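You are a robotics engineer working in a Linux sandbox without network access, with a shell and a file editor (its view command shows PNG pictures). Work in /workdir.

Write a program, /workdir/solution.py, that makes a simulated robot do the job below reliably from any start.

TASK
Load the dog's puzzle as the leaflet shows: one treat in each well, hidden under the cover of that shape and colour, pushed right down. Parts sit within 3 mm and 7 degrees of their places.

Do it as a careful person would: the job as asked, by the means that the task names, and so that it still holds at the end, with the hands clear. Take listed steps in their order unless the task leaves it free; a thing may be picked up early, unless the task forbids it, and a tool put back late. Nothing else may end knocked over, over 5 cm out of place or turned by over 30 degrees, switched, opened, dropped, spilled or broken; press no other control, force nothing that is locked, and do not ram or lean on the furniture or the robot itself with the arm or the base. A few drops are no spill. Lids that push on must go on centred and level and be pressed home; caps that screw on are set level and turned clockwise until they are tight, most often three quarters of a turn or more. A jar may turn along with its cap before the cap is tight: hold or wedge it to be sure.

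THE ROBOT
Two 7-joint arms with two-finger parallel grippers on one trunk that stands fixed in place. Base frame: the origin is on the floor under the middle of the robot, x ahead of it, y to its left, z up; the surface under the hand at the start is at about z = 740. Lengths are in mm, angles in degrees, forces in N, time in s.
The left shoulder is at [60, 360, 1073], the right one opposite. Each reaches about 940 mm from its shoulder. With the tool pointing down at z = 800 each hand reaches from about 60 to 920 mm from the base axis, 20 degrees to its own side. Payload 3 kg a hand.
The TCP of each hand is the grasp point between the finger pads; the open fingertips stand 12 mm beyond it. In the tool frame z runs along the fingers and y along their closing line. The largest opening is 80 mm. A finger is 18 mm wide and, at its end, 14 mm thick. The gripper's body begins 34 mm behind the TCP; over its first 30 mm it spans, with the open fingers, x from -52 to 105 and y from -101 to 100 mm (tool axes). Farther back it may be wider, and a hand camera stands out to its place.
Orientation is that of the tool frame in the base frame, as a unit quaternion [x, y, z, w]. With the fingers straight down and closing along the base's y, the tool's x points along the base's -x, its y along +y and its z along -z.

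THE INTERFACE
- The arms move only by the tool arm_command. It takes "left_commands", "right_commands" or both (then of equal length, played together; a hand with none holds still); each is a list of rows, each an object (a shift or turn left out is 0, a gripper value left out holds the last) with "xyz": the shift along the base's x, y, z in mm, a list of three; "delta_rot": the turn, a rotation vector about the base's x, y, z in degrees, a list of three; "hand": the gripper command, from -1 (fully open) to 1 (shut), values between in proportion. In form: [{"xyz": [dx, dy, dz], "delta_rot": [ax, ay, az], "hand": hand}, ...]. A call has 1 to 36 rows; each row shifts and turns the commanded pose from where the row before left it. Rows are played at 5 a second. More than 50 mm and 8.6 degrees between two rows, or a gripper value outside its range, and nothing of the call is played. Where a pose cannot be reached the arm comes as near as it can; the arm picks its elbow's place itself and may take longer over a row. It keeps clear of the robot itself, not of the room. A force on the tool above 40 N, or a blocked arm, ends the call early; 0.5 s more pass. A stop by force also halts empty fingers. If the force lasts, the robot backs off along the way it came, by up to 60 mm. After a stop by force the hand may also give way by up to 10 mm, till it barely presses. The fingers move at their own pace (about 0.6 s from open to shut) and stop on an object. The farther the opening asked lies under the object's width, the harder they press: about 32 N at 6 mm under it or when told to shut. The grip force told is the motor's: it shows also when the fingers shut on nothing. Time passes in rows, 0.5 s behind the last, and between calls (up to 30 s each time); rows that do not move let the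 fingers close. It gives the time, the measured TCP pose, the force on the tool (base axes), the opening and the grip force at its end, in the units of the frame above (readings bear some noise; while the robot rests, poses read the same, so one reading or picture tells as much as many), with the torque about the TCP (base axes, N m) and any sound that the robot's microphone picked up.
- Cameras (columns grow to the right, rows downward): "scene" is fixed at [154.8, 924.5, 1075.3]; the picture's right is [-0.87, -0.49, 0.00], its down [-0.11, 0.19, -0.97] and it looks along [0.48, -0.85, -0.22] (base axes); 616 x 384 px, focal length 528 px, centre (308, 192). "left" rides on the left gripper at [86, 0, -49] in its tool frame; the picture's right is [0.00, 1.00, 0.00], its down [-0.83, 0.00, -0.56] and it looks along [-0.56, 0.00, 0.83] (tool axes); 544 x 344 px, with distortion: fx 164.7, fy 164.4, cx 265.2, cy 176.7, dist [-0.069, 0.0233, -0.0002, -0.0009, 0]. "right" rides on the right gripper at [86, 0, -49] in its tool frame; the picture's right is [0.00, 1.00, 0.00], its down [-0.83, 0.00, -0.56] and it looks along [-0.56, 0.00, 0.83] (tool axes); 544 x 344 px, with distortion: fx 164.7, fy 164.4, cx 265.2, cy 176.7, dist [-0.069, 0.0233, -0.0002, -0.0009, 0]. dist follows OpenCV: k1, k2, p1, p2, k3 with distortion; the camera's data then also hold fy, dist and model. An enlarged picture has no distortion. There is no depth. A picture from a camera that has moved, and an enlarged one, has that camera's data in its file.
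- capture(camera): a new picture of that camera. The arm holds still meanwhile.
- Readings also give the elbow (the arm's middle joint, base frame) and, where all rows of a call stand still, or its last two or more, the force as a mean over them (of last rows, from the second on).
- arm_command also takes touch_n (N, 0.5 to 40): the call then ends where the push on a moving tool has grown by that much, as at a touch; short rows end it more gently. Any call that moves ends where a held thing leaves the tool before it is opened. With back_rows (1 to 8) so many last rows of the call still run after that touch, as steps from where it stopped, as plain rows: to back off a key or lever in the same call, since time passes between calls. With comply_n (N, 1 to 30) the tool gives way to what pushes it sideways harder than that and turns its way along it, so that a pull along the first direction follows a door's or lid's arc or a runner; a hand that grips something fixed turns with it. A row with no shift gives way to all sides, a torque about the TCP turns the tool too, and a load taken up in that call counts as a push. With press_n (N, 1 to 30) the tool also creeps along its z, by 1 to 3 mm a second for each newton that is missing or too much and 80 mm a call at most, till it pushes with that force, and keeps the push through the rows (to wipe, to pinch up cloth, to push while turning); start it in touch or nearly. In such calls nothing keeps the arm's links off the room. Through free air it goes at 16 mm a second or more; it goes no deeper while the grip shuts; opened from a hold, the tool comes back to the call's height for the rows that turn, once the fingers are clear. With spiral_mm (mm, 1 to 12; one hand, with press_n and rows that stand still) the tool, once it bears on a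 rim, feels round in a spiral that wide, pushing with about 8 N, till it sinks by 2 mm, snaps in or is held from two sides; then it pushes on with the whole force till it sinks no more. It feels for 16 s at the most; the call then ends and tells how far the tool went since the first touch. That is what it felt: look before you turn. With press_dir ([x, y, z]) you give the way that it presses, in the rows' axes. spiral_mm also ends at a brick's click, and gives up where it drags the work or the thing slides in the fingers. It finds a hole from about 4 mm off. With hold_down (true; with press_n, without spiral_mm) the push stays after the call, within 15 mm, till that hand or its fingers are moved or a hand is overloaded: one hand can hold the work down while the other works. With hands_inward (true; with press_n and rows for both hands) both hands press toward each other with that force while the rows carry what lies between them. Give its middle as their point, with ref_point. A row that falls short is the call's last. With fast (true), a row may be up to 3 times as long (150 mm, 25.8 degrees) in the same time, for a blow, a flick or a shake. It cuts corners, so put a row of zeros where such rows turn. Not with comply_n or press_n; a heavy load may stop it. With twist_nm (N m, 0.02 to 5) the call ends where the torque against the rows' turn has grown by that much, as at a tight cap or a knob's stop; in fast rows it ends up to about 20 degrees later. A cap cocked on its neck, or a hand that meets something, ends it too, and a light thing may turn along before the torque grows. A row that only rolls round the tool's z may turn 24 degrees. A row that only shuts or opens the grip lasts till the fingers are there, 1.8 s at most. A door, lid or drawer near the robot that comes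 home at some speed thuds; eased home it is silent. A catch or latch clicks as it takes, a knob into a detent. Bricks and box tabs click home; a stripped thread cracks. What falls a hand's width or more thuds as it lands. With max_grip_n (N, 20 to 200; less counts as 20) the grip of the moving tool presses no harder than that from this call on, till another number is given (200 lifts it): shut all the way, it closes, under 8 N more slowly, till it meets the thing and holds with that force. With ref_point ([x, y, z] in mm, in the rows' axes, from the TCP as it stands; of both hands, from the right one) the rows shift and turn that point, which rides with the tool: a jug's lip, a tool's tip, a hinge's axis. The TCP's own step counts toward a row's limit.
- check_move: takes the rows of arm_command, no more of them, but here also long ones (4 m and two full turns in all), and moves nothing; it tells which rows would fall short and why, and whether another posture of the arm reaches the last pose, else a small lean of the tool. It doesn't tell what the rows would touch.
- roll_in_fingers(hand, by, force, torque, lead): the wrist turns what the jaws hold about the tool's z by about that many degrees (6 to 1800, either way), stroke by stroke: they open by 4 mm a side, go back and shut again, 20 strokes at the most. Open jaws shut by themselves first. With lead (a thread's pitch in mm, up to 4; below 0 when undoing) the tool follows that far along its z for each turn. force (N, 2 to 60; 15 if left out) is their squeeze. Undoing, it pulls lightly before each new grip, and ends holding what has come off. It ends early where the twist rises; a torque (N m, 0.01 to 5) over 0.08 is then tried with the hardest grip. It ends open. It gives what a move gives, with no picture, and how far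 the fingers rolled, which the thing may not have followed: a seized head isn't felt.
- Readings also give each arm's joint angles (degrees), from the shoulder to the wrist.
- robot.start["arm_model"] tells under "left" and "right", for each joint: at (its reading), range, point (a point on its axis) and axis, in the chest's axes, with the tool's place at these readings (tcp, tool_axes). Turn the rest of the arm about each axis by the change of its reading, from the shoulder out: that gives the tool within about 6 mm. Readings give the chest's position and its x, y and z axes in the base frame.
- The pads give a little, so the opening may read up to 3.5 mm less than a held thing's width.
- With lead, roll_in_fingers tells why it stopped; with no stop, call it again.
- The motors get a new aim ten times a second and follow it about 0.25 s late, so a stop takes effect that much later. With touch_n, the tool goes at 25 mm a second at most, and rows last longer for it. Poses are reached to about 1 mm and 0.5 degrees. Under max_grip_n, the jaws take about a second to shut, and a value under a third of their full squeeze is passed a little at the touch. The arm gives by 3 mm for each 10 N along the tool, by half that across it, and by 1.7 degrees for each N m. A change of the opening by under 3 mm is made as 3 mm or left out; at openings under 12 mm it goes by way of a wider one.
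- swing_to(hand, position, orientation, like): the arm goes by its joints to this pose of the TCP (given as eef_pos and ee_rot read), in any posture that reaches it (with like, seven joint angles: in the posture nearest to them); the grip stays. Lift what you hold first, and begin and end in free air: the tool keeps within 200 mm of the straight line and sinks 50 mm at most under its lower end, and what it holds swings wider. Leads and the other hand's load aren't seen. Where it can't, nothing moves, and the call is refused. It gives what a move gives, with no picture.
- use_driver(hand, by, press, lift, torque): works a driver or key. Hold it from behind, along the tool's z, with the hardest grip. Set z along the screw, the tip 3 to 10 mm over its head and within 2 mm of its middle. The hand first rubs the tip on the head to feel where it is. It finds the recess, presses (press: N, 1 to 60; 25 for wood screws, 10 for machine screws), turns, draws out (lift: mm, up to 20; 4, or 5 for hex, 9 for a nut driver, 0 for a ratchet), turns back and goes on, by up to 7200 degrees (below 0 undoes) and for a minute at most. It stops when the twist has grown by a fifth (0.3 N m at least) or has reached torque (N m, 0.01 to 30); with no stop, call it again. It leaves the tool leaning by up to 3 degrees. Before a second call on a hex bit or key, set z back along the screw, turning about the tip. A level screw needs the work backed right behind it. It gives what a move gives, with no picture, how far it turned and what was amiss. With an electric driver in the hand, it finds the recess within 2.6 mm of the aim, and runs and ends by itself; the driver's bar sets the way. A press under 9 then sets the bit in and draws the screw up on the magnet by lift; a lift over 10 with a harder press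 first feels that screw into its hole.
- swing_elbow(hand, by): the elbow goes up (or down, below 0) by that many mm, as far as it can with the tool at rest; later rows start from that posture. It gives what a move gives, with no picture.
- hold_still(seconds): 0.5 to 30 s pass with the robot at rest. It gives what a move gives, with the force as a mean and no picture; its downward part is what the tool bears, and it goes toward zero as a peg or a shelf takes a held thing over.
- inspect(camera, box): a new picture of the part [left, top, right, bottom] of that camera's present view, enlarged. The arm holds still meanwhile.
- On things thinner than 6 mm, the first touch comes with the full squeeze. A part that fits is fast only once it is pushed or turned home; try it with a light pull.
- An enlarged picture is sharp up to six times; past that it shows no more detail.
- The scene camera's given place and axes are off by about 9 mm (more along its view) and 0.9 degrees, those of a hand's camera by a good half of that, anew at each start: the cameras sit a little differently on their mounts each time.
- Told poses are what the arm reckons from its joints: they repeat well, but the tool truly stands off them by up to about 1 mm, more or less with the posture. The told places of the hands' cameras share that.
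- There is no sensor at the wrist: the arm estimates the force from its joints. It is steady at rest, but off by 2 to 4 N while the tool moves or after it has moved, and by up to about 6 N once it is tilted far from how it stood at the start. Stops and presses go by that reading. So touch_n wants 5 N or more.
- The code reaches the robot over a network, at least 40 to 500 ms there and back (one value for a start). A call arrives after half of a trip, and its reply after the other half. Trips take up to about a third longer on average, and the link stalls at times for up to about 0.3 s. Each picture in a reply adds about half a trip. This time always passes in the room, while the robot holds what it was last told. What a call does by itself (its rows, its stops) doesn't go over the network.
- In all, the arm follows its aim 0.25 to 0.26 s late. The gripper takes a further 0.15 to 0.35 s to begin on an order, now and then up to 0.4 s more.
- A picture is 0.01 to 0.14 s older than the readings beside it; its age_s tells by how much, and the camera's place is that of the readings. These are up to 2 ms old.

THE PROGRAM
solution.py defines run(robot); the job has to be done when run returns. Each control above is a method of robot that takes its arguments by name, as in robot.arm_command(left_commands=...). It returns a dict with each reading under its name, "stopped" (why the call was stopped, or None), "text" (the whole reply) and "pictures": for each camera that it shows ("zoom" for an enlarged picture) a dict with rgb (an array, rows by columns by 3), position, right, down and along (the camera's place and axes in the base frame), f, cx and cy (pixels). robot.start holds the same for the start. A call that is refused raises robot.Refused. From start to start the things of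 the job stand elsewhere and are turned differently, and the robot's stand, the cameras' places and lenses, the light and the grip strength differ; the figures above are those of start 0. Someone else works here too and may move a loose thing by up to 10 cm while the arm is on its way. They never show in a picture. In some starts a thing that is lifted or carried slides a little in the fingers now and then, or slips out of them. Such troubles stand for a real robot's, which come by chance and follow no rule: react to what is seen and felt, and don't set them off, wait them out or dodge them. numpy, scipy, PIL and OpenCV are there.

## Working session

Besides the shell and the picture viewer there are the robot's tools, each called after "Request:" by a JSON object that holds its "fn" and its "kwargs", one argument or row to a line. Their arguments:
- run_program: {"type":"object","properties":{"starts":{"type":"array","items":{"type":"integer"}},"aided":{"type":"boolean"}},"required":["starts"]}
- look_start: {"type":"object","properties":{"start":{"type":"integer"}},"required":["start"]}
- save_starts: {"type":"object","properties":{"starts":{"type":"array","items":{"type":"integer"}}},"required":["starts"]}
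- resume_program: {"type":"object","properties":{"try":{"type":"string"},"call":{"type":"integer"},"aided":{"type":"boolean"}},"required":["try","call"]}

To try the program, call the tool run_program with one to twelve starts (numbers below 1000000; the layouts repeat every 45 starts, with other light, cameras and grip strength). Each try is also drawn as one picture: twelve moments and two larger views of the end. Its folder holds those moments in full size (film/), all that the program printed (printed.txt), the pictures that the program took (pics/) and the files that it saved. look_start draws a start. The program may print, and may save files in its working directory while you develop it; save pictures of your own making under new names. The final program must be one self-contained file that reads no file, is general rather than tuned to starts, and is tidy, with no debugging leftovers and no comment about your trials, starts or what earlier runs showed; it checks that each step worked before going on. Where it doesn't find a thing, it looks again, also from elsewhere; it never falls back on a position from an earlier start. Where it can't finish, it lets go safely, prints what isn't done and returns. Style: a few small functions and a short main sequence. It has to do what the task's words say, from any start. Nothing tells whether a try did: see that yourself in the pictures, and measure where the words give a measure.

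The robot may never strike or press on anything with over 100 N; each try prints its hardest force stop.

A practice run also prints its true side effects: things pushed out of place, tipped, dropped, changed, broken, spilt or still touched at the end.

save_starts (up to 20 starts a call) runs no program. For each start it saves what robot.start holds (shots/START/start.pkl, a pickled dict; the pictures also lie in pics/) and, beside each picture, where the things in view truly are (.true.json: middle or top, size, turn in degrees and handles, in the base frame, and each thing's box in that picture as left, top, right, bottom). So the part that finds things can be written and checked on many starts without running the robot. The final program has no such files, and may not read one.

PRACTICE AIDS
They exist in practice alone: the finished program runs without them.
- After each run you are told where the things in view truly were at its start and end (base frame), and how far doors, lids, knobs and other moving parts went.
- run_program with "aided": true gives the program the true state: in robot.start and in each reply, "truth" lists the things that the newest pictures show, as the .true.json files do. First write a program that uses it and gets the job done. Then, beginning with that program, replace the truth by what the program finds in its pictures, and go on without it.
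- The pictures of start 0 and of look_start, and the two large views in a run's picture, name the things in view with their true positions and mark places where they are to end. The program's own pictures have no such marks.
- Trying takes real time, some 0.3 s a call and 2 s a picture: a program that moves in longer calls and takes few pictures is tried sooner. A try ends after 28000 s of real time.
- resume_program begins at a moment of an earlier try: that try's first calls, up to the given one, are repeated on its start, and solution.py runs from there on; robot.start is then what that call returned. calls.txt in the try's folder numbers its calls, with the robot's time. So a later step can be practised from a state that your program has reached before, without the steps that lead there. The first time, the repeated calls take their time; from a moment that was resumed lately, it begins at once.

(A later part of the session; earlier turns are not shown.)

```bash
cd /workdir && cat build.sh && wc -l src/*.py dev/hooks.py && cat runs/033_start17/log.txt | head -50
```

```text
#!/bin/bash
cd /workdir
cat src/[a-z]_*.py > solution.py
[ "$1" = final ] || cat dev/hooks.py >> solution.py
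python3 -m py_compile solution.py && wc -l solution.py
  431 src/a_see.py
  153 src/b_arm.py
  262 src/c_plan.py
  416 src/d_job.py
   87 dev/hooks.py
 1349 total
recover treat
  R t4 n11  [ 380.5 -519.3 1050.2    0.     0. ] gap 80.0 F [0.1, 0.5, 0.5] J [-11 -34 -15 154 -10  60 -18] 
  L t7 n8  [ 469.7  329.9 1049.7    0.1   -0. ] gap 80.0 F [0.3, -1.0, 0.7] J [  5 -22  -1 145   0  57   5] 
   wide 1
  L t11 n9  [ 610.3  199.6 1050.6    0.1   -0. ] gap 80.0 F [0.7, 0.2, -0.8] J [ 10   5   6 115  -1  60  17] 
   wide 2
  L t15 n13  [ 380.   520.5 1049.    -0.5   -0. ] gap 80.0 F [0.5, 0.4, -0.1] J [ -9 -34 -17 154 -11  60 -18] 
  R t19 n14  [ 599.8 -170.3 1050.4    0.     0. ] gap 80.0 F [-0.4, 1.3, 0.0] J [  9   5  11 115  -1  60  20] 
   wide 3
  R t23 n8  [ 459.7  -90.1 1049.7   -0.     0. ] gap 80.0 F [-0.1, 1.2, -0.8] J [ 16 -10  18 133   4  57  31] 
   wide 4
  R t27 n10  [574.   86.  950.4  -4.2   0.1] gap 80.0 F [-0.1, 0.8, -0.2] J [ 25  31  19  94 -12  56  52] 
  R t32 n15  [574.1  86.3 950.8  66.2  -0.3] gap 80.0 F [0.1, -0.4, 1.1] J [ 16  34  30  94 -19  58 -14] 
  R t36 n14  [573.9  85.  950.2 135.7  -0.1] gap 80.0 F [0.0, 1.3, 0.0] J [ 14  34  33  94 -21  58 -82] 
calibrate [1.3 1.5 1.8] [ 586.7   96.   770.  -176.     0. ] 0.9558333333333333
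  R t43 n24  [ 379.6 -519.1 1050.5    0.1    0.2] gap 80.0 F [0.7, 0.9, 0.5] J [-21 -33  -5 154  -3  59 -24] 
  L t48 n15  [587.   96.2 950.2  18.8   0.1] gap 80.0 F [0.4, -0.6, -1.1] J [ 14  16  14 117  -5  47  49] 
  L t52 n15  [586.9  95.7 950.4 -51.7  -0.1] gap 80.0 F [0.3, -0.5, 0.1] J [  6  16  22 117  -9  48 -19] 
  L t57 n15  [ 586.7   96.1  950.5 -121.4   -0.2] gap 80.0 F [0.7, 1.8, 0.3] J [ -3  18  31 117 -12  49 -87] 
calibrate [-1.2  3.5 -4.6] [ 586.6   98.3  770.  -175.7    0. ] 0.9508333333333334
find_parts 
  L t65 n22  [ 469.5  329.5 1049.2   -0.3    0.2] gap 80.0 F [1.6, 0.0, -0.4] J [-16 -24  20 146   9  57  -3] 
   wide 11
   standing red [709. -69. 759.   0.   0.] -> [709.  -67.4 759.   -0.6   0. ] match 1.00 pic 12
   standing blue [ 832. -144.  759.    0.    0.] -> [ 830.5 -142.2  759.    40.5    0. ] match 1.00 pic 13
   standing yellow [574. -87. 759.   0.   0.] -> [577.7 -85.7 759.   38.5   0. ] match 1.00 pic 14
   standing purple [523. 141. 789.   0.   0.] -> [522.1 144.5 789.   90.3   0. ] match 0.47 pic 15
   standing purple [814. -57. 759.   0.   0.] -> [ 813.6  -58.5  759.  -157.5    0. ] match 1.00 pic 16
   standing green [ 502. -183.  759.    0.    0.] -> [ 502.2 -180.9  759.1   28.6    0. ] match 1.00 pic 17
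   standing treat [676. 321. 753.   0.   0.] -> [671.6 320.4 753.   14.5   0. ] match 1.00 pic 18
   standing treat [718. 393. 753.   0.   0.] -> [713.3 392.3 753.   27.9   0. ] match 1.00 pic 19
   standing treat [655. 369. 753.   0.   0.] -> [653.  368.8 753.   11.6   0. ] match 1.00 pic 20
   standing treat [790. 393. 753.   0.   0.] -> [782.8 391.6 753.   11.7   0. ] match 1.00 pic 21
   standing treat [736. 345. 753.   0.   0.] -> [731.9 343.9 753.   22.7   0. ] match 1.00 pic 22
review 
load ('treat', 'red')
 plan treat [671.6 320.4 753.   14.5   0. ] left (270, 0, 0, 0, 0) goal [684.5  64.5 779.    4.3   0. ] cost 4.2
  L t73 n15  [671.7 320.7 860.1 -75.5  -0. ] gap 80.0 F [-1.3, -0.5, -0.7] J [-16  30  20 113 -16  40 -62] 
  L t75 n1  [671.7 320.8 860.1 -75.5  -0. ] gap 37.8 F [-1.1, -0.4, -0.9] J [-16  30  20 113 -16  40 -62] 
   fit remeasure measure treat [671.6 320.4 753.   14.5   0. ] d [ 0.6 -0.8  0.9  0.4  0. ] match 1.00 pic 23
  L t77 n6  [672.9 319.3 809.  -75.   -0. ] gap 37.8 F [0.9, -0.6, -0.4] J [-14  36  18 112 -18  35 -59] 
  L t79 n8 {'touch_n': 9} [673.4 319.6 774.  -75.   -0. ] gap 37.8 F [0.1, -0.1, 0.0] J [-13  40  16 111 -20  32 -58] stopped in row 7 (left hand): the force on the tool changed by as much as was asked; the commanded pose now li
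SETBACK the left arm did not get where it was sent pic 23
recover treat
  L t81 n5  [672.9 319.7 859.6 -75.    0. ] gap 37.8 F [0.0, -0.2, 0.2] J [-16  30  20 112 -15  41 -61] 
find_parts 
  L t86 n15  [ 470.7  329.5 1050.7   -0.    -0.1] gap 37.8 F [0.9, -0.6, 0.0] J [-16 -24  19 145   9  58  -3] 
   wide 24
   standing treat [703. 330. 753.   0.   0.] -> [699.6 330.2 753.   16.    0. ] match 1.00 pic 25
   standing treat [736. 345. 753.   0.   0.] -> [731.3 343.9 753.   22.8   0. ] match 1.00 pic 26
```

```bash
cd /workdir && cat src/a_see.py
```

```text
"""Loads the dog's puzzle: a treat into each well, then each cover onto its well, in the leaflet's order.

Every part has a known shape, so it is measured by fitting its silhouette to the hand cameras' pictures.
Lengths are in mm, angles in degrees, poses are 4 x 4 matrices. An "aim" is a tool pose as
[x, y, z, yaw, lean], where lean tips the fingers about their closing line, away from the camera.
"""
from collections import Counter, namedtuple
from contextlib import suppress
from functools import lru_cache
from itertools import islice, product

import cv2
import numpy as np
from scipy.ndimage import map_coordinates
from scipy.spatial.transform import Rotation

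TABLE, TRAY, BOARD, RIM = 740.0, 744.0, 770.0, 779.0
WELLS = {"red": (-95, 41), "blue": (0, 41), "yellow": (95, 41), "purple": (52, -40.5), "green": (-52, -41)}
RIM_WIDTH = 6.25
LEAFLET_WIDTH, LEAFLET_HEIGHT, LEAFLET_SLANT = 420, 265, 0.55
STEPS = [("treat", well) for well in WELLS] + [(well, well) for well in WELLS]

CARRY, HOVER, LOOKOUT = 830.0, 860.0, 1050.0
FOLDED, REACH = 225, 717
OPENING, CLOSED, GRIP_HEIGHT, SQUEEZE = 20, 13, 11, 20
PARKED_JOINTS = [-26, -30, 0, 150, 0, 60, -26]
TRIES = 25
STILL = {"xyz": [0, 0, 0]}


# ---------------------------------------------------------------- geometry

def nudge(v):
    """The pose of a shift v[:3] and a rotation vector v[3:]."""
    pose = np.eye(4)
    pose[:3, :3], pose[:3, 3] = cv2.Rodrigues(np.radians(np.asarray(v[3:], float)))[0], v[:3]
    return pose


def upright(x, y, z, yaw=0.0):
    return nudge([x, y, z, 0, 0, yaw])


def pitched(angle):
    return nudge([0, 0, 0, 0, angle, 0])


def tool_pose(aim):
    return upright(*aim[:4]) @ pitched(180 - aim[4])


def moved(pose, points):
    return np.asarray(points, float) @ pose[:3, :3].T + pose[:3, 3]


def wrap(angle, period=360):
    return (angle + period / 2) % period - period / 2


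def yaw_of(pose):
    return np.degrees(np.arctan2(pose[1, 0], pose[0, 0]))


def tilt_of(pose):
    return np.degrees(np.arccos(np.clip(pose[2, 2], -1, 1)))


def apart(a, b):
    return np.linalg.norm(a[:2, 3] - b[:2, 3])


def heading(angle):
    return np.array([np.cos(np.radians(angle)), np.sin(np.radians(angle))])


def circle(radius, angles):
    return radius * heading(angles).T


def block(xs, ys, zs, step=1000):
    """Points through a box, its corners included."""
    axes = [np.linspace(a, b, int(np.ceil(abs(b - a) / step)) + 1) for a, b in (xs, ys, zs)]
    return np.array(list(product(*axes)), float)


def prism(core, layers):
    """Points round a convex polygon, grown by a radius at each (height, radius) of layers."""
    normals = circle(1, np.arange(2.5, 360, 5))
    corners = core[np.argmax(normals @ core.T, axis=1)]
    return np.vstack([np.c_[corners + radius * normals, np.full(len(normals), z)] for z, radius in layers])


def evenly(loop, count):
    """That many points at equal distances along a closed polygon."""
    loop = np.vstack([loop, loop[:1]])
    along = np.r_[0, np.cumsum(np.linalg.norm(np.diff(loop, axis=0), axis=1))]
    return np.column_stack([np.interp(np.arange(count) / count * along[-1], along, axis) for axis in loop.T])


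# ---------------------------------------------------------------- the kit

# solid, lip, rim: points round the part, along the middle of its wall, and round its well; half: half its height;
# colour: the two ends and the half width of its streak in the log-chroma plane; period: the turn that maps the
# shape onto itself; turns: tool yaws, from the part's own, that put the pads on two opposite sides.
Kind = namedtuple("Kind", "label solid lip rim half colour period turns")


def cover(label, core, radius, colour, period, turn):
    core = np.array(core, float)
    shoulder = [(15.8 + z, radius - 3.25 + r) for r, z in circle(3.1, range(0, 91, 30))]
    solid = prism(core, [(-19, radius - 1.5), (-17.85, radius - 0.35)] + shoulder)
    lip = evenly(prism(core, [(0, radius - 1.9)]), 48)
    rim = prism(core, [(-0.7, radius + RIM_WIDTH), (RIM - BOARD, radius + RIM_WIDTH)])
    return Kind(f"{label} cover", solid, lip, rim, 19, colour, period, range(0, 360, turn))


SQUARE = np.array([[1, 1], [-1, 1], [-1, -1], [1, -1]], float)
ARCH = np.r_[circle(17, np.arange(0, 181, 5)) + [0, 2], [[-17, -19], [17, -19]]]
CUBE = prism(6.22 * SQUARE, [(side * (6.2 + z), r) for r, z in circle(2.7, range(0, 91, 30)) for side in (1, -1)])
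SLAB = block((-150, 150), (-95, 95), (0, 0), 10)
KINDS = {
    "red": cover("red", [[0, 0]], 21.5, (1.1 - 0.1j, 2.4 - 0.4j, 0.5), 30, 30),
    "blue": cover("blue", 17 * SQUARE, 3, (-0.48 + 0.48j, -1.3 + 0.9j, 0.38), 90, 90),
    "yellow": cover("yellow", circle(20.8, range(0, 360, 60)), 3, (0.12 - 0.68j, 0.25 - 2.2j, 0.2), 60, 60),
    "purple": cover("purple", ARCH, 3, (0.32 + 0.54j, 0.7 + 1.4j, 0.33), 360, 90),
    "green": cover("green", [[8, 0], [-8, 0]], 19.5, (-0.45 - 0.5j, -1.2 - 1j, 0.39), 180, 90),
    "treat": Kind("treat", CUBE, None, None, 9, (0.32 - 0.03j, 0.65 - 0.44j, 0.135), 90, range(0, 360, 90)),
}


def finger_blocks(gap, step=1000):
    """Tip and root of both fingers, in the tool frame."""
    return [block((-10, 10), (side * (gap / 2 + inner), side * (gap / 2 + outer)), zs, step)
            for side in (1, -1) for inner, outer, zs in ((0, 14.5, (-7, 12)), (2, 26, (-36, -12)))]


# ---------------------------------------------------------------- seeing

class Picture:
    """A hand camera's picture, with the camera's and the tool's pose when it was taken."""

    def __init__(self, shot, correction, tool, gap, cast):
        self.shot, self.tool, self.gap, self.cast = shot, tool, gap, cast
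        self.foreground = []  # solids that stand between the camera and what it looks at
        self.rgb = shot["rgb"].astype(np.float32)
        self.told = camera_pose(shot)
        self.correct(correction)
        self.chroma = log_chroma(cv2.GaussianBlur(self.rgb, (0, 0), 0.7)) - cast
        self.share = lru_cache(None)(self.share)

    def correct(self, correction):
        self.from_base = np.linalg.inv(self.told @ correction)

    def eye(self, pose):
        """The camera's place in the frame of that pose."""
        return np.linalg.inv(self.from_base @ pose)[:3, 3]

    def pixels(self, points):
        return lens(self.shot, moved(self.from_base, points))

    def share(self, name):
        """How much each pixel has the colour of that kind, from 0 to 1."""
        pale, deep, width = KINDS[name].colour
        nearest = pale + (deep - pale) * np.clip(((self.chroma - pale) / (deep - pale)).real, 0, 1)
        return np.clip(2.5 - 2 * np.abs(self.chroma - nearest) / width, 0, 1)

    def clear(self, solids=()):
        """1 where neither the hand nor one of these convex solids is in the way."""
        mask = np.ones(self.rgb.shape[:2], np.uint8)
        hand = finger_blocks(self.gap) + [block((-20, 20), (-100, 100), (-46, -32), 20)]
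        for points in [*(moved(self.tool, part) for part in hand), *self.foreground, *solids]:
            corners = np.clip(self.pixels(points), -5000, 5000).astype(np.int32)
            cv2.fillConvexPoly(mask, cv2.convexHull(corners), 0)
        return cv2.erode(mask, np.ones((7, 7), np.uint8))

    def spread(self, image, points):
        """The image's values where a grid of points is seen; nan where it isn't."""
        pixels = (self.pixels(points) - 0.5).astype(np.float32)
        image = np.where(self.clear(), image, np.nan).astype(np.float32)
        return cv2.remap(image, pixels, None, cv2.INTER_LINEAR, borderValue=np.nan)


def camera_pose(shot):
    pose = np.eye(4)
    pose[:3] = np.column_stack([shot[key] for key in ("right", "down", "along", "position")])
    return pose


def lens(shot, points):
    """Pixels of points given in the camera's frame."""
    depth = np.maximum(points[..., 2], 1)
    x, y = points[..., 0] / depth, points[..., 1] / depth
    k1, k2, p1, p2, _ = shot.get("dist", (0, 0, 0, 0, 0))
    r2 = x * x + y * y
    gain = 1 + k1 * r2 + k2 * r2 * r2
    x, y = x * gain + 2 * p1 * x * y + p2 * (r2 + 2 * x * x), y * gain + p1 * (r2 + 2 * y * y) + 2 * p2 * x * y
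    return np.stack([shot["cx"] + shot["f"] * x, shot["cy"] + shot.get("fy", shot["f"]) * y], axis=-1)


def log_chroma(rgb):
    red, green, blue = np.moveaxis(np.log(rgb + 8.0), -1, 0)
    return red - green + 1j * (blue - green)


def sample(image, pixels):
    return map_coordinates(image, [pixels[..., 1] - 0.5, pixels[..., 0] - 0.5], order=1)


class Outline:
    """The edges of a colour that lie within reach of a convex solid's silhouette in one picture."""
    SAMPLES = 80

    def __init__(self, picture, share, clear, points, reach):
        self.shot = picture.shot
        self.scale = max(points[:, 2].mean(), 20) / self.shot["f"]
        pixels = lens(self.shot, points)
        hull = cv2.convexHull(pixels.astype(np.float32), returnPoints=False)[:, 0]
        sides = pixels[np.roll(hull, -1)] - pixels[hull]
        lengths = np.linalg.norm(sides, axis=1)
        ends = np.cumsum(lengths)
        along = (np.arange(self.SAMPLES) + 0.5) / self.SAMPLES * ends[-1]
        i = np.searchsorted(ends, along)
        self.a, self.b, self.t = hull[i], np.roll(hull, -1)[i], (1 - (ends[i] - along) / lengths[i])[:, None]
        self.normals = np.c_[sides[i, 1], -sides[i, 0]] / lengths[i, None]
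        spots = self.spots(points)
        self.visible = sample(clear, spots) > 0

        offsets = np.arange(-(span := int(min(reach / self.scale, 60)) + 5), span + 0.1, 0.5)
        rays = spots[:, None] + offsets[:, None] * self.normals[:, None]
        inside = np.where(sample(clear, rays) > 0, sample(share, rays), np.nan)
        means = np.mean([inside[:, k:k + len(offsets) - 5] for k in range(6)], axis=0)
        steps = np.nan_to_num(means[:, :-7] - means[:, 7:])
        best = np.argmax(steps - 0.25 * np.abs(offsets[6:-6]) / span, axis=1)
        self.found = self.visible & (steps[np.arange(self.SAMPLES), best] > 0.4)
        self.edges, contrast = self.sharpen(picture.rgb, spots + offsets[best + 6, None] * self.normals)
        self.trust = (contrast ** 2 / (contrast ** 2 + 15 ** 2))[self.found]

    def sharpen(self, rgb, edges):
        """Moves each edge to where its two sides' colours are mixed half and half, and tells their contrast."""
        rays = edges[:, None] + np.linspace(-3, 3, 13)[:, None] * self.normals[:, None]
        colours = np.stack([sample(rgb[..., c], rays) for c in range(3)], axis=-1)
        inner, outer = colours[:, :2].mean(axis=1, keepdims=True), colours[:, -2:].mean(axis=1, keepdims=True)
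        contrast = np.linalg.norm(inner - outer, axis=-1)
        mix = np.clip(((colours - outer) * (inner - outer)).sum(-1) / (contrast ** 2 + 1), 0, 1)
        return edges + 6.5 * (mix.mean(axis=1, keepdims=True) - 0.5) * self.normals, contrast[:, 0]

    def spots(self, points):
        return lens(self.shot, points[self.a]) * (1 - self.t) + lens(self.shot, points[self.b]) * self.t

    def misses(self, points):
        return (((self.spots(points) - self.edges) * self.normals).sum(axis=1) * self.scale)[self.found]


def solve(views, scene, sigma, reaches):
    """Fits the silhouettes scene(x), one for each (picture, colour, solids in the way) of views.

    Returns x, and for each view the share of its visible outline that matches and the share that is visible.
    """
    x, sigma = np.zeros(len(sigma)), np.array(sigma, float)
    masks = [(picture, picture.share(name), picture.clear(solids)) for picture, name, solids in views]
    for reach in reaches:
        outlines = [Outline(*mask, points, reach) for mask, points in zip(masks, scene(x))]

        def misses(x):
            return np.concatenate([outline.misses(points) for outline, points in zip(outlines, scene(x))])

        slopes = np.column_stack([(misses(x + 0.01 * unit) - misses(x)) / 0.01 for unit in np.eye(len(x))])
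        trust = np.concatenate([outline.trust for outline in outlines])
        for _ in range(3):
            errors = misses(x)
            weighted = slopes.T * trust / (1 + (4 * errors / reach) ** 2)
            x = x - np.linalg.solve(weighted @ slopes + np.diag(sigma ** -2), weighted @ errors + x / sigma ** 2)
    matches = [np.sum(np.abs(o.misses(points)) < max(0.8, 1.2 * o.scale)) / max(o.visible.sum(), 12)
               for o, points in zip(outlines, scene(x))]
    return x, np.array(matches), np.array([o.visible.mean() for o in outlines])


def fit(pictures, solids, pose, sigma, reaches, axes=np.eye(4), in_the_way=()):
    """Refines the pose of rigidly joined (colour, points) solids. Returns it with the share that matches."""
    frame = axes.copy()
    frame[:3, 3] = pose[:3, 3]
    local = np.linalg.inv(frame) @ pose
    pairs = list(product(pictures, solids))

    def scene(x):
        return [moved(picture.from_base @ frame @ nudge(x) @ local, points) for picture, (_, points) in pairs]

    x, matches, visible = solve([(picture, name, in_the_way) for picture, (name, _) in pairs], scene, sigma, reaches)
    return frame @ nudge(x) @ local, (matches @ visible) / max(visible.sum(), 0.3)


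def rims():
    return [(name, KINDS[name].rim + [*spot, 0]) for name, spot in WELLS.items()]


def calibrate(pictures, board):
    """Finds the error of a camera's mount from pictures of the board taken at different tool yaws."""
    pairs = list(product(pictures, rims()))

    def scene(x):
        mount, pose = np.linalg.inv(nudge(x[:6])), board @ upright(x[6], x[7], 0, x[8])
        return [moved(mount @ np.linalg.inv(picture.told) @ pose, points) for picture, (_, points) in pairs]

    views = [(picture, name, ()) for picture, (name, _) in pairs]
    x, matches, visible = solve(views, scene, [5, 5, 5, 0.5, 0.5, 0.3, 20, 20, 10], [20, 14, 8, 4, 3, 3])
    return nudge(x[:6]), board @ upright(x[6], x[7], 0, x[8]), (matches @ visible) / max(visible.sum(), 1)


# ---------------------------------------------------------------- searching the table

CELL, CORNER = 3.0, np.array([280.0, -720.0])
GRID = CORNER + CELL * np.stack(np.mgrid[:280, :490], axis=-1)


def level(z):
    return np.dstack([GRID, np.broadcast_to(z, GRID.shape[:2])])


def cells(points):
    return np.round((points[..., :2] - CORNER) / CELL).astype(int)


def shifted(image, offset):
    """The map whose every cell holds what lies that far from it."""
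    return np.roll(image, -np.round(np.asarray(offset) / CELL).astype(int), axis=(0, 1))


def disc_mean(image, outer, inner=0):
    radii = CELL * np.hypot(*np.mgrid[-18:19, -18:19])
    kernel = ((radii <= outer) & (radii >= inner)).astype(np.float32)
    return cv2.filter2D(np.nan_to_num(image).astype(np.float32), -1, kernel / kernel.sum())


def seen_mean(maps):
    return np.nansum(maps, axis=0) / np.maximum(np.isfinite(maps).sum(axis=0), 1)


def peaks(scores, least, spacing):
    """Yields the cells of a map's highest peaks."""
    scores = scores.copy()
    while scores.max() > least:
        cell = np.unravel_index(scores.argmax(), scores.shape)
        yield cell
        scores[np.linalg.norm(GRID - GRID[cell], axis=-1) < spacing] = -1


def spot_board(pictures):
    """The rough pose at which all five wells show their colours, or None."""
    maps = {name: disc_mean(seen_mean([p.spread(p.share(name), level(RIM - 3)) for p in pictures]), 26, 14)
            for name in WELLS}
    yaws = np.arange(0, 360, 3)
    scores = np.array([sum(shifted(maps[name], moved(upright(0, 0, 0, yaw), [*spot, 0])[:2])
                           for name, spot in WELLS.items()) for yaw in yaws])
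    turn, *cell = np.unravel_index(scores.argmax(), scores.shape)
    return upright(*GRID[tuple(cell)], BOARD, yaws[turn]) if scores.max() > 3 else None


def spot_leaflets(pictures, board):
    """Poses of the lower edges of the leaflets that lean behind the board; they are brighter than the rest."""
    half = LEAFLET_WIDTH / 2
    pairs = [((4, y, 6), (-9, y, 0)) for y in np.linspace(-half + 10, half - 10, 15)]
    pairs += [((z * LEAFLET_SLANT, side * (half - 6), z), (z * LEAFLET_SLANT, side * (half + 9), z))
              for z in range(10, 160, 20) for side in (1, -1)]
    logs = [np.log(picture.rgb.mean(axis=2) + 8) for picture in pictures]
    maps = {z: np.array([p.spread(log, level(TABLE + z)) for p, log in zip(pictures, logs)])
            for z in {point[2] for pair in pairs for point in pair}}

    def brightness(point, yaw):
        return np.array([shifted(m, moved(upright(0, 0, 0, yaw), point)[:2]) for m in maps[point[2]]])

    yaws = np.arange(-24, 25, 2)
    scores = np.array([np.mean([seen_mean(np.clip((brightness(a, yaw) - brightness(b, yaw)) / 0.15, -1, 1))
                                for a, b in pairs], axis=0) for yaw in yaws])
    return [upright(*GRID[cell], TABLE, yaws[scores[(slice(None), *cell)].argmax()])
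            for cell in peaks(scores.max(axis=0) * (GRID[..., 0] > board[0, 3] + 90), 0.55, 350)]


def footprints(picture, name, ground):
    """Where a column of a part's height, standing on the ground map, shows that part's colour throughout."""
    share, half = picture.share(name), KINDS[name].half
    return np.min([picture.spread(share, level(ground + half * k)) for k in (0.3, 1, 1.7)], axis=0)


def spot_parts(picture, name, ground):
    """Scores each cell for holding the middle of a part of that kind."""
    prints, half = footprints(picture, name, ground), KINDS[name].half
    return disc_mean(prints, 0.8 * half) - 1.5 * disc_mean(prints, 2.6 * half, 1.9 * half)


def fit_standing(picture, name, pose):
    """The best pose of a part that stands near that one, whatever its yaw."""
    tries = [fit([picture], [(name, KINDS[name].solid)], pose @ upright(0, 0, 0, yaw), [10, 10, 0.3, 0.1, 0.1, 20],
                 [12, 8, 5, 3, 2, 1.5]) for yaw in range(0, KINDS[name].period, 30)]
    return max(tries, key=lambda found: found[1])


def fit_fallen(pictures, name, pose, in_the_way):
    """The best pose of a part that lies near that one, in any attitude."""
    def fits(starts, reaches):
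        return [fit(pictures, [(name, KINDS[name].solid)], start, [10, 10, 10, 20, 20, 20], reaches,
                    in_the_way=in_the_way) for start in starts]

    leans = [(0, 0), *product(range(0, 360, 60), [45]), *product(range(0, 180, 30), [90])]
    starts = [upright(*pose[:3, 3], yaw) @ pitched(lean) @ upright(0, 0, 0, spin)
              for yaw, lean in leans for spin in range(0, KINDS[name].period, 45)]
    rough = sorted(fits(starts, [20, 12, 7, 4]), key=lambda found: -found[1])
    pose, match = max(fits([start for start, _ in rough[:6]], [6, 4, 3, 2, 1.5]), key=lambda found: found[1])
    faces = [pose @ upright(0, 0, 0, yaw) @ pitched(lean) for yaw in (0, 90) for lean in (0, 90, 180, 270)]
    if name == "treat":
        return min(faces, key=tilt_of), match
    return max(fits(faces, [4, 3, 2, 1.5]),
               key=lambda found: found[1] + hollow_below(pictures, name, found[0]) - tilt_of(found[0]) / 3000)


def hollow_below(pictures, name, pose):
    """How well the views bear out that a cover is open at its foot and not at its top: a cavity looks dark."""
    kind, votes = KINDS[name], 0

    def brightness(picture, scales, z):
        spots = np.vstack([kind.lip * scale + [0, 0, z] for scale in scales])
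        return np.log(np.percentile(sample(picture.rgb.max(axis=2), picture.pixels(moved(pose, spots))), 30) + 8)

    for picture in pictures:
        eye = picture.eye(pose)
        end = np.sign(eye[2]) * kind.half
        in_view = sample(picture.clear(), picture.pixels(moved(pose, kind.lip + [0, 0, end]))).mean()
        if abs(eye[2]) - kind.half > 0.15 * np.linalg.norm(eye) and in_view > 0.75:
            lip = max(brightness(picture, [1], end * depth) for depth in (0.9, 0.95, 1, 1.05))
            dark = min(lip - brightness(picture, (0.2, 0.4, 0.6), end) - 0.3, 0.4)
            votes += dark if end < 0 else -max(dark, 0) / 2
    return votes
```

```bash
cd /workdir && cat src/b_arm.py src/c_plan.py
```

```text
# ---------------------------------------------------------------- the arms

class Setback(Exception):
    """A step did not work, and the table has to be looked over again."""


def aim_of(tool):
    yaw = np.degrees(np.arctan2(-tool[0, 1], tool[1, 1]))
    fingers = upright(0, 0, 0, -yaw)[:3, :3] @ tool[:3, 2]
    return np.array([*tool[:3, 3], yaw, np.degrees(np.arctan2(fingers[0], -fingers[2]))])


def at_height(aim, z):
    return np.array([aim[0], aim[1], z, aim[3], aim[4]])


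def steps(start, end, stride=45):
    count = max(np.linalg.norm(end[:3] - start[:3]) / stride, np.abs(end[3:] - start[3:]).sum() / 7, 1)
    return list(np.linspace(start, end, int(np.ceil(count)) + 1)[1:])


class Arm:
    """One arm with its gripper and its camera."""

    def __init__(self, robot, name):
        self.robot, self.name, self.side = robot, name, 1 if name == "left" else -1
        self.reading = start = robot.start
        self.shoulder = start["chest position"] + np.array(start["arm_model"][name]["point"][0]) @ start["chest axes"]
        self.lens = start["pictures"][name]
        self.mount = np.linalg.inv(self.tool) @ camera_pose(self.lens)
        self.correction, self.cast = np.eye(4), None
        self.held = self.taken_from = None  # the part last gripped, in the tool frame, and its pose before
        self.holding = self.clinging = False
        self.snags = []  # aims at which the arm did not arrive

    @property
    def tool(self):
        turn = Rotation.from_quat(self.reading[f"{self.name}_ee_rot"]).as_rotvec(degrees=True)
        return nudge([*self.reading[f"{self.name}_eef_pos"], *turn])

    @property
    def aim(self):
        return self.unwound(aim_of(self.tool))

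    @property
    def gap(self):
        return self.reading[f"{self.name}_finger_gap"]

    @property
    def contorted(self):
        return abs(self.reading[f"{self.name}_joint angles"][0]) > 90

    def bearing(self, point):
        return np.degrees(np.arctan2(point[1] - self.shoulder[1], point[0] - self.shoulder[0]))

    def twist(self, aim):
        """How far the last joint stands from the middle of its range."""
        return wrap(aim[3] - self.bearing(aim) + 45 * self.side)

    def unwound(self, aim):
        """The same aim, with its yaw counted so that turning to it stays within the last joint's range."""
        return np.array([*aim[:3], self.twist(aim) + self.bearing(aim) - 45 * self.side, aim[4]])

    def stretch(self, tool):
        """The wrist's distance from the shoulder; the wrist lies 207 behind the TCP and 88 to the side."""
        offset = tool[:3, 3] - self.shoulder
        along = offset @ tool[:3, 2]
        return np.hypot(along - 207, np.sqrt(offset @ offset - along ** 2) - 88)

    def command(self, rows, **options):
        gap = self.gap
        try:
            self.reading = self.robot.arm_command(**{f"{self.name}_commands": rows}, **options)
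        except self.robot.Refused as refusal:
            raise Setback(f"a move of the {self.name} arm was refused: {refusal}") from None
        stopped = self.reading["stopped"]
        if self.holding and (self.gap < gap / 2 or "left the tool" in (stopped or "")):
            self.set_gap(gap + 14)
            raise Setback(f"the {KINDS[self.held.name].label} slipped out of the fingers")
        return stopped

    def move(self, *aims, stride=45, **options):
        """Goes through these aims, and tells whether it got to the last."""
        stops = [self.aim] + [self.unwound(aim) for aim in aims]
        path = [tool_pose(aim) for a, b in zip(stops, stops[1:]) for aim in steps(a, b, stride)]
        for first in range(0, len(path), 34):
            poses = [self.tool] + path[first:first + 34]
            rows = [{"xyz": (b - a)[:3, 3].tolist(),
                     "delta_rot": Rotation.from_matrix(b[:3, :3] @ a[:3, :3].T).as_rotvec(degrees=True).tolist()}
                    for a, b in zip(poses, poses[1:])]
            stopped = self.command(rows + [STILL] * 2, **options)
            if stopped or not np.allclose(self.tool, poses[-1], atol=[0.07, 0.07, 0.07, 6]):
                return False
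        return True

    def go(self, *aims, **options):
        if not self.move(*aims, **options):
            self.snags.append(self.unwound(aims[-1]))
            raise Setback(f"the {self.name} arm did not get where it was sent")

    def raise_elbow(self):
        with suppress(self.robot.Refused):
            self.reading = self.robot.swing_elbow(hand=self.name, by=300)

    def straighten(self):
        """Takes up the usual posture for the parking place, with the tool where it is."""
        with suppress(self.robot.Refused):
            self.reading = self.robot.swing_to(hand=self.name, position=self.reading[f"{self.name}_eef_pos"],
                                               orientation=self.reading[f"{self.name}_ee_rot"], like=PARKED_JOINTS)

    def lift(self, z=HOVER):
        """Rises to that height. After a press, a first move may do no more than ease it off."""
        for move in (self.move, self.go):
            if self.aim[2] < z - 3:
                move(at_height(self.aim, z), stride=30)

    def press(self, force):
        self.command([STILL] * 6, press_n=force, press_dir=[0, 0, -1])

    def set_gap(self, gap):
        self.holding = False
        if abs(gap - self.gap) > 3:
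            self.command([{"hand": max(1 - gap / 40, -1)}])

    def shut(self):
        """Closes the fingers, once more if the jolt of their meeting the part has halted them."""
        for _ in range(3):
            if not self.command([{"hand": 1}] + [STILL] * 2, max_grip_n=SQUEEZE):
                break

    def check_empty(self):
        """Closes the fingers in free air, to feel whether a part has clung to one of them."""
        self.set_gap(CLOSED)
        self.holding = self.clinging = self.gap > CLOSED + 2 and self.reading[f"{self.name}_gripper_force"] > 5
        if self.clinging:
            raise Setback(f"the {KINDS[self.held.name].label} clings to a finger")

    def look(self, points=None):
        """A picture of the whole view, or one enlarged round these points."""
        if points is None:
            shot = self.robot.capture(camera=self.name)["pictures"][self.name]
        else:
            pixels = lens(self.lens, moved(np.linalg.inv(self.tool @ self.mount @ self.correction), points))
            size = np.array(self.lens["rgb"].shape[1::-1])
            low = np.clip(pixels.min(axis=0), 0, size - 24)
            box = np.r_[low, np.clip(pixels.max(axis=0), low + 24, size)].astype(int).tolist()
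            shot = self.robot.inspect(camera=self.name, box=box)["pictures"]["zoom"]
        if self.cast is None:
            chroma = log_chroma(shot["rgb"][:200].astype(float))
            self.cast = np.median(chroma.real) + 1j * np.median(chroma.imag)
        return Picture(shot, self.correction, self.tool, self.gap, self.cast)


# ---------------------------------------------------------------- what is where

Part = namedtuple("Part", "name pose examined", defaults=[False])
MIDDLE = np.array([570, 0])


def points_of(part):
    return moved(part.pose, KINDS[part.name].solid)


def around(points, margin):
    low, high = points.min(axis=0) - [margin, margin, 0], points.max(axis=0) + [margin, margin, 0]
    return block(*zip(low, high))


def tops(solids):
    """A map of heights over convex solids."""
    heights = np.full(GRID.shape[:2], TABLE, np.float32)
    for points in sorted(solids, key=lambda points: points[:, 2].max()):
        cv2.fillConvexPoly(heights, cv2.convexHull(cells(points)[:, ::-1].astype(np.int32)), points[:, 2].max())
    return heights


def grown(heights, margin):
    size = 2 * round(margin / CELL) + 1
    return cv2.dilate(heights.astype(np.float32), cv2.getStructuringElement(cv2.MORPH_ELLIPSE, (size, size)))


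class Scene:
    """The arms and all that is known of the table."""

    def __init__(self, robot):
        self.arms = [Arm(robot, "left"), Arm(robot, "right")]
        self.board, self.mapped, self.leaflets = None, False, []
        self.clutter = self.bare = np.zeros(GRID.shape[:2], bool)
        self.loose = []       # parts that have been found and are still to be loaded
        self.loaded = set()   # steps that are done
        self.handled = set()  # kinds of part that may no longer stand upright

    def to_do(self):
        return [step for step in STEPS if step not in self.loaded]

    def missing(self, name):
        return sum(step[0] == name for step in self.to_do()) > sum(part.name == name for part in self.loose)

    def floor(self, well):
        return self.board @ upright(*WELLS[well], 0)

    def rim(self, well):
        return moved(self.floor(well), KINDS[well].rim)

    def seat(self, name, well):
        return self.floor(well) @ upright(0, 0, KINDS[name].half)

    def parts(self):
        return self.loose + [Part(name, self.seat(name, well)) for name, well in self.loaded]

    def heights(self, without=None):
        fixtures = [] if self.board is None else [moved(self.board, SLAB), *map(self.rim, WELLS)]
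        heights = tops(fixtures + [points_of(part) for part in self.parts() if part is not without])
        for leaflet in self.leaflets:
            x, y, _ = np.moveaxis(moved(np.linalg.inv(leaflet), level(TABLE)), -1, 0)
            ramp = np.clip((x + 5) / LEAFLET_SLANT, 0, LEAFLET_HEIGHT) * (np.abs(y) < LEAFLET_WIDTH / 2 + 5)
            heights = np.maximum(heights, TABLE + ramp)
        return heights

    def free_spots(self, without):
        """Places on the bare table, well clear of everything, and near both arms."""
        free = self.bare & (self.heights(without) <= TABLE) & np.all(np.abs(GRID - MIDDLE) < [230, 520], axis=-1)
        room = CELL * cv2.distanceTransform(free.astype(np.uint8), cv2.DIST_L2, 3)
        reach = np.max([np.linalg.norm(GRID - arm.shoulder[:2], axis=-1) for arm in self.arms], axis=0)
        scores = np.where(room > 45, 1000 + 4 * np.minimum(room, 85) - np.maximum(reach, 620), 0)
        return [GRID[cell] for cell in islice(peaks(scores, 0, 90), 6)]


# ---------------------------------------------------------------- choosing grips and paths

BODY = np.vstack([block((-20, 20), (-102, 102), (-110, -34), 14), block((-53, -30), (-14, 14), (-82, -46), 14),
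                  block((30, 108), (-14, 14), (-95, -50), 14), block((-44, 44), (-44, 90), (-300, -110), 30)])

# A grip's turn and lean are the tool's, in the part's frame; its shift moves the pads toward the wrist; the closing
# jaws turn the part by its skew and push it aside. The TURNING ones can roll a part over by a quarter turn.
Grip = namedtuple("Grip", "turn lean shift skew aside", defaults=[0, 0, 0])
Route = namedtuple("Route", "cost arm grip goal")
Drag = namedtuple("Drag", "cost arm start end")
DIRECT = [(0,), (10,), (-10,)]
REACHING = [*product((0, 10, 20, 30, -15, -30, -40), (0, 8), (0, 20, -20)),
            *product((42, -48, -55), (13, 17, 21), (0, 20, -20), (0, 9, -9))]
TURNING = list(product((35, 60, 90, 120, 150, 180, -60, -90, -120, -145), [4]))


@lru_cache
def hand_points(gap):
    return np.vstack(finger_blocks(gap, 8) + [BODY])


@lru_cache
def width(name, turn):
    return round(np.ptp(KINDS[name].solid[:, :2] @ heading(turn + 90)))


def opening(part, grip):
    room = OPENING / 2 if part.examined and not grip.skew else OPENING
    return min(width(part.name, grip.turn) + room + 2 * abs(grip.aside), 80)


def headroom(points, heights):
    rows, columns = np.clip(cells(points), 0, np.array(heights.shape) - 1).T
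    return points[:, 2] - heights[rows, columns]


def grip_pose(pose, grip):
    """The tool's pose on a part. Over the board, the fingertips stay above the wells' rims."""
    rise = GRIP_HEIGHT * np.sign(90 - abs(grip.lean))
    tool = pose @ upright(0, 0, 0, grip.turn) @ tool_pose([-np.sign(grip.lean) * grip.shift, 0, rise, 0, grip.lean])
    if pose[2, 3] > BOARD:
        tool[2, 3] = max(tool[2, 3], RIM + 14)
    return tool


def squeezed(pose, grip):
    """The pose that a part has once the jaws have closed on it."""
    return pose @ upright(0, 0, 0, grip.skew) @ upright(*grip.aside * heading(grip.turn + 90), 0)


def taking_aim(pose, grip):
    return aim_of(grip_pose(squeezed(pose, grip), grip))


class Planner:
    """Rates tool poses, and the ways of carrying one part."""

    def __init__(self, scene, part):
        self.arms, self.part, self.name = scene.arms, part, part.name
        heights = scene.heights(without=part)
        self.tight, self.roomy = grown(heights, 3), grown(np.maximum(heights, TABLE + 30 * scene.clutter), 15)
        self.strain = lru_cache(None)(self.strain)

    def strain(self, arm, gap, *aim):
        """How awkward a tool pose is: infinite where it is out of reach or the hand would touch something."""
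        tool, twist = tool_pose(aim), abs(arm.twist(aim))
        stretch, outward = arm.stretch(tool), tool[:2, 2] @ heading(arm.bearing(aim))
        if not FOLDED < stretch < REACH or twist > 152 - abs(aim[4]) / 2 or outward > 0.75 or abs(aim[4]) > 70:
            return np.inf
        points = moved(tool, hand_points(gap))
        snags = sum(np.allclose(snag, arm.unwound(aim), atol=[25, 25, 200, 20, 15]) for snag in arm.snags)
        if headroom(points, self.tight).min() < 1 or snags > 1:
            return np.inf
        cramped = headroom(points, self.roomy).min() < 1
        at_limits = max(stretch - REACH + 30, 340 - stretch, 0) / 15
        return (twist / 110) ** 4 + abs(aim[4]) / 8 + at_limits + 3 * cramped + 6 * snags

    def effort(self, arm, grip, pose):
        """What it costs to hold the part at that pose, with the tool's yaw there. The jaws close on the level."""
        slant = abs(pose[2, :2] @ heading(grip.turn + 90))
        if slant > 0.55:
            return np.inf, 0
        aim = arm.unwound(aim_of(grip_pose(pose, grip)))
        return 6 * slant + self.strain(arm, opening(self.part, grip), *aim.round()), aim[3]

    def router(self, goals, styles):
        """A function that tells the easiest route from a pose to one of these (pose, further cost) goals."""
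        grips = [Grip(turn, *style) for turn, style in product(KINDS[self.name].turns, styles)]

        @lru_cache(None)
        def ends(arm, grip):
            rated = [(*self.effort(arm, grip, goal), goal, further) for goal, further in goals]
            return [(cost + further, yaw, goal) for cost, yaw, goal, further in rated if cost < np.inf]

        def easiest(pose):
            routes = []
            for arm, grip in product(self.arms, grips):
                cost, yaw = self.effort(arm, grip, squeezed(pose, grip))
                cost += width(self.name, grip.turn) / 5 + (grip.shift / 6) ** 2 + abs(grip.skew) / 7 + abs(grip.aside) / 4
                routes += [Route(cost + rest + abs(end_yaw - yaw) / 200 + apart(pose, goal) / 500, arm, grip, goal)
                           for rest, end_yaw, goal in (ends(arm, grip) if cost < np.inf else ())]
            return min(routes, key=lambda route: route.cost, default=None)

        return easiest


def alike(name, pose):
    return [pose @ upright(0, 0, 0, yaw) for yaw in range(0, 360, KINDS[name].period)]


def stands(scene, part, lying):
    """Poses in which the part could be put down on the table, upright or on its side."""
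    kind = KINDS[part.name]
    rests = [pitched(90) @ upright(0, 0, 0, -turn) for turn in kind.turns if turn < kind.period]
    return [upright(*spot, TABLE - moved(rest, kind.solid)[:, 2].min(), yaw) @ rest
            for spot in scene.free_spots(part) for rest in (rests if lying else [np.eye(4)])
            for yaw in range(0, 360 if lying else kind.period, 30)]


def plan(scene, part, seat):
    """A route to the seat; failing that, to a stand from which there is one; failing that, to one a step before."""
    planner, goals = Planner(scene, part), [(goal, 0) for goal in alike(part.name, seat)]
    for styles, lying in ((DIRECT, False), (REACHING + TURNING, True)):
        easiest = planner.router(goals, styles)
        if route := easiest(part.pose):
            return route
        goals = [(goal, route.cost) for stand in stands(scene, part, lying) if (route := easiest(stand))
                 for goal in alike(part.name, stand)]
    return planner.router(goals, TURNING)(part.pose)


def plan_drag(scene, part):
    """The easiest way to draw a part toward open table with one fingertip on its top, or None."""
    planner, points, drags = Planner(scene, part), points_of(part), []
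    top = points[points[:, 2] > points[:, 2].max() - 1].mean(axis=0) - [0, 0, 4]

    def hindrance(way):
        swept = np.vstack([points + [*way * share, 0] for share in (0.3, 0.6, 1)])
        blocked = np.maximum(-headroom(swept, planner.tight), 0).mean()
        return 10 * blocked + np.linalg.norm(top[:2] + way - MIDDLE) / 5

    ways = sorted((hindrance(way), *way) for way in circle(70, np.arange(0, 360, 30)))[:4]
    attitudes = product(range(0, 360, 10), range(-60, 51, 10))
    for (yaw, lean), arm, side, shift in product(attitudes, scene.arms, (47, -47), (0, 4, 8)):
        tip = moved(tool_pose([0, 0, 0, yaw, lean]), [9 * np.sign(lean), side, 12])
        start = np.array([*top - tip - [shift, 0, 0], yaw, lean])
        if (strain := planner.strain(arm, 80, *start) + shift / 2) < np.inf:
            ends = [(cost, start + [*way, 0, 0, 0]) for cost, *way in ways]
            drags += [Drag(strain + cost + planner.strain(arm, 80, *end), arm, start, end) for cost, end in ends]
    return min((drag for drag in drags if drag.cost < np.inf), key=lambda drag: drag.cost, default=None)


def glide(scene, arm, aim):
    """Takes the arm to the aim along the lowest path that clears everything."""
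    heights = grown(np.maximum(scene.heights(), TABLE + 35 * scene.clutter), 6)
    body = np.vstack([hand_points(round(arm.gap)), block((-28, 28), (-28, 28), (0, 35 if arm.holding else 0), 12)])
    start, end = arm.aim, arm.unwound(aim)
    for z, retreat in [*product((CARRY, 845, HOVER), (0, 80)), (930, 0), (930, 160), (1000, 80), (LOOKOUT, 0)]:
        ends = [at_height(stop, max(z, start[2]) if arm.holding else max(z, stop[2], HOVER)) for stop in (start, end)]
        turning = [stop - [retreat, 0, 0, 0, 0] for stop in ends] if retreat else []
        stops = [ends[0], *turning, ends[1]]
        path = [tool_pose(step) for a, b in zip(stops, stops[1:]) for step in steps(a, b, 15)]
        if all(headroom(moved(tool, body), heights).min() > 4 and arm.stretch(tool) < REACH + 3 for tool in path[:-1]):
            break
    if arm.holding:
        arm.lift(stops[0][2])
    else:
        arm.raise_elbow()
    arm.go(*stops, end, stride=35 if arm.holding else 45)


def park(scene, arm):
    home = np.array([380, 520 * arm.side, LOOKOUT, 0, 0])
    if np.linalg.norm(arm.aim - home) > 10:
        glide(scene, arm, home)
    if arm.contorted:
        arm.straighten()


def travel(scene, arm, aim):
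    """Takes the arm to the aim, with the other one out of the way."""
    for other in scene.arms:
        if other is not arm or (arm.contorted and not arm.holding):
            park(scene, other)
    glide(scene, arm, aim)
```

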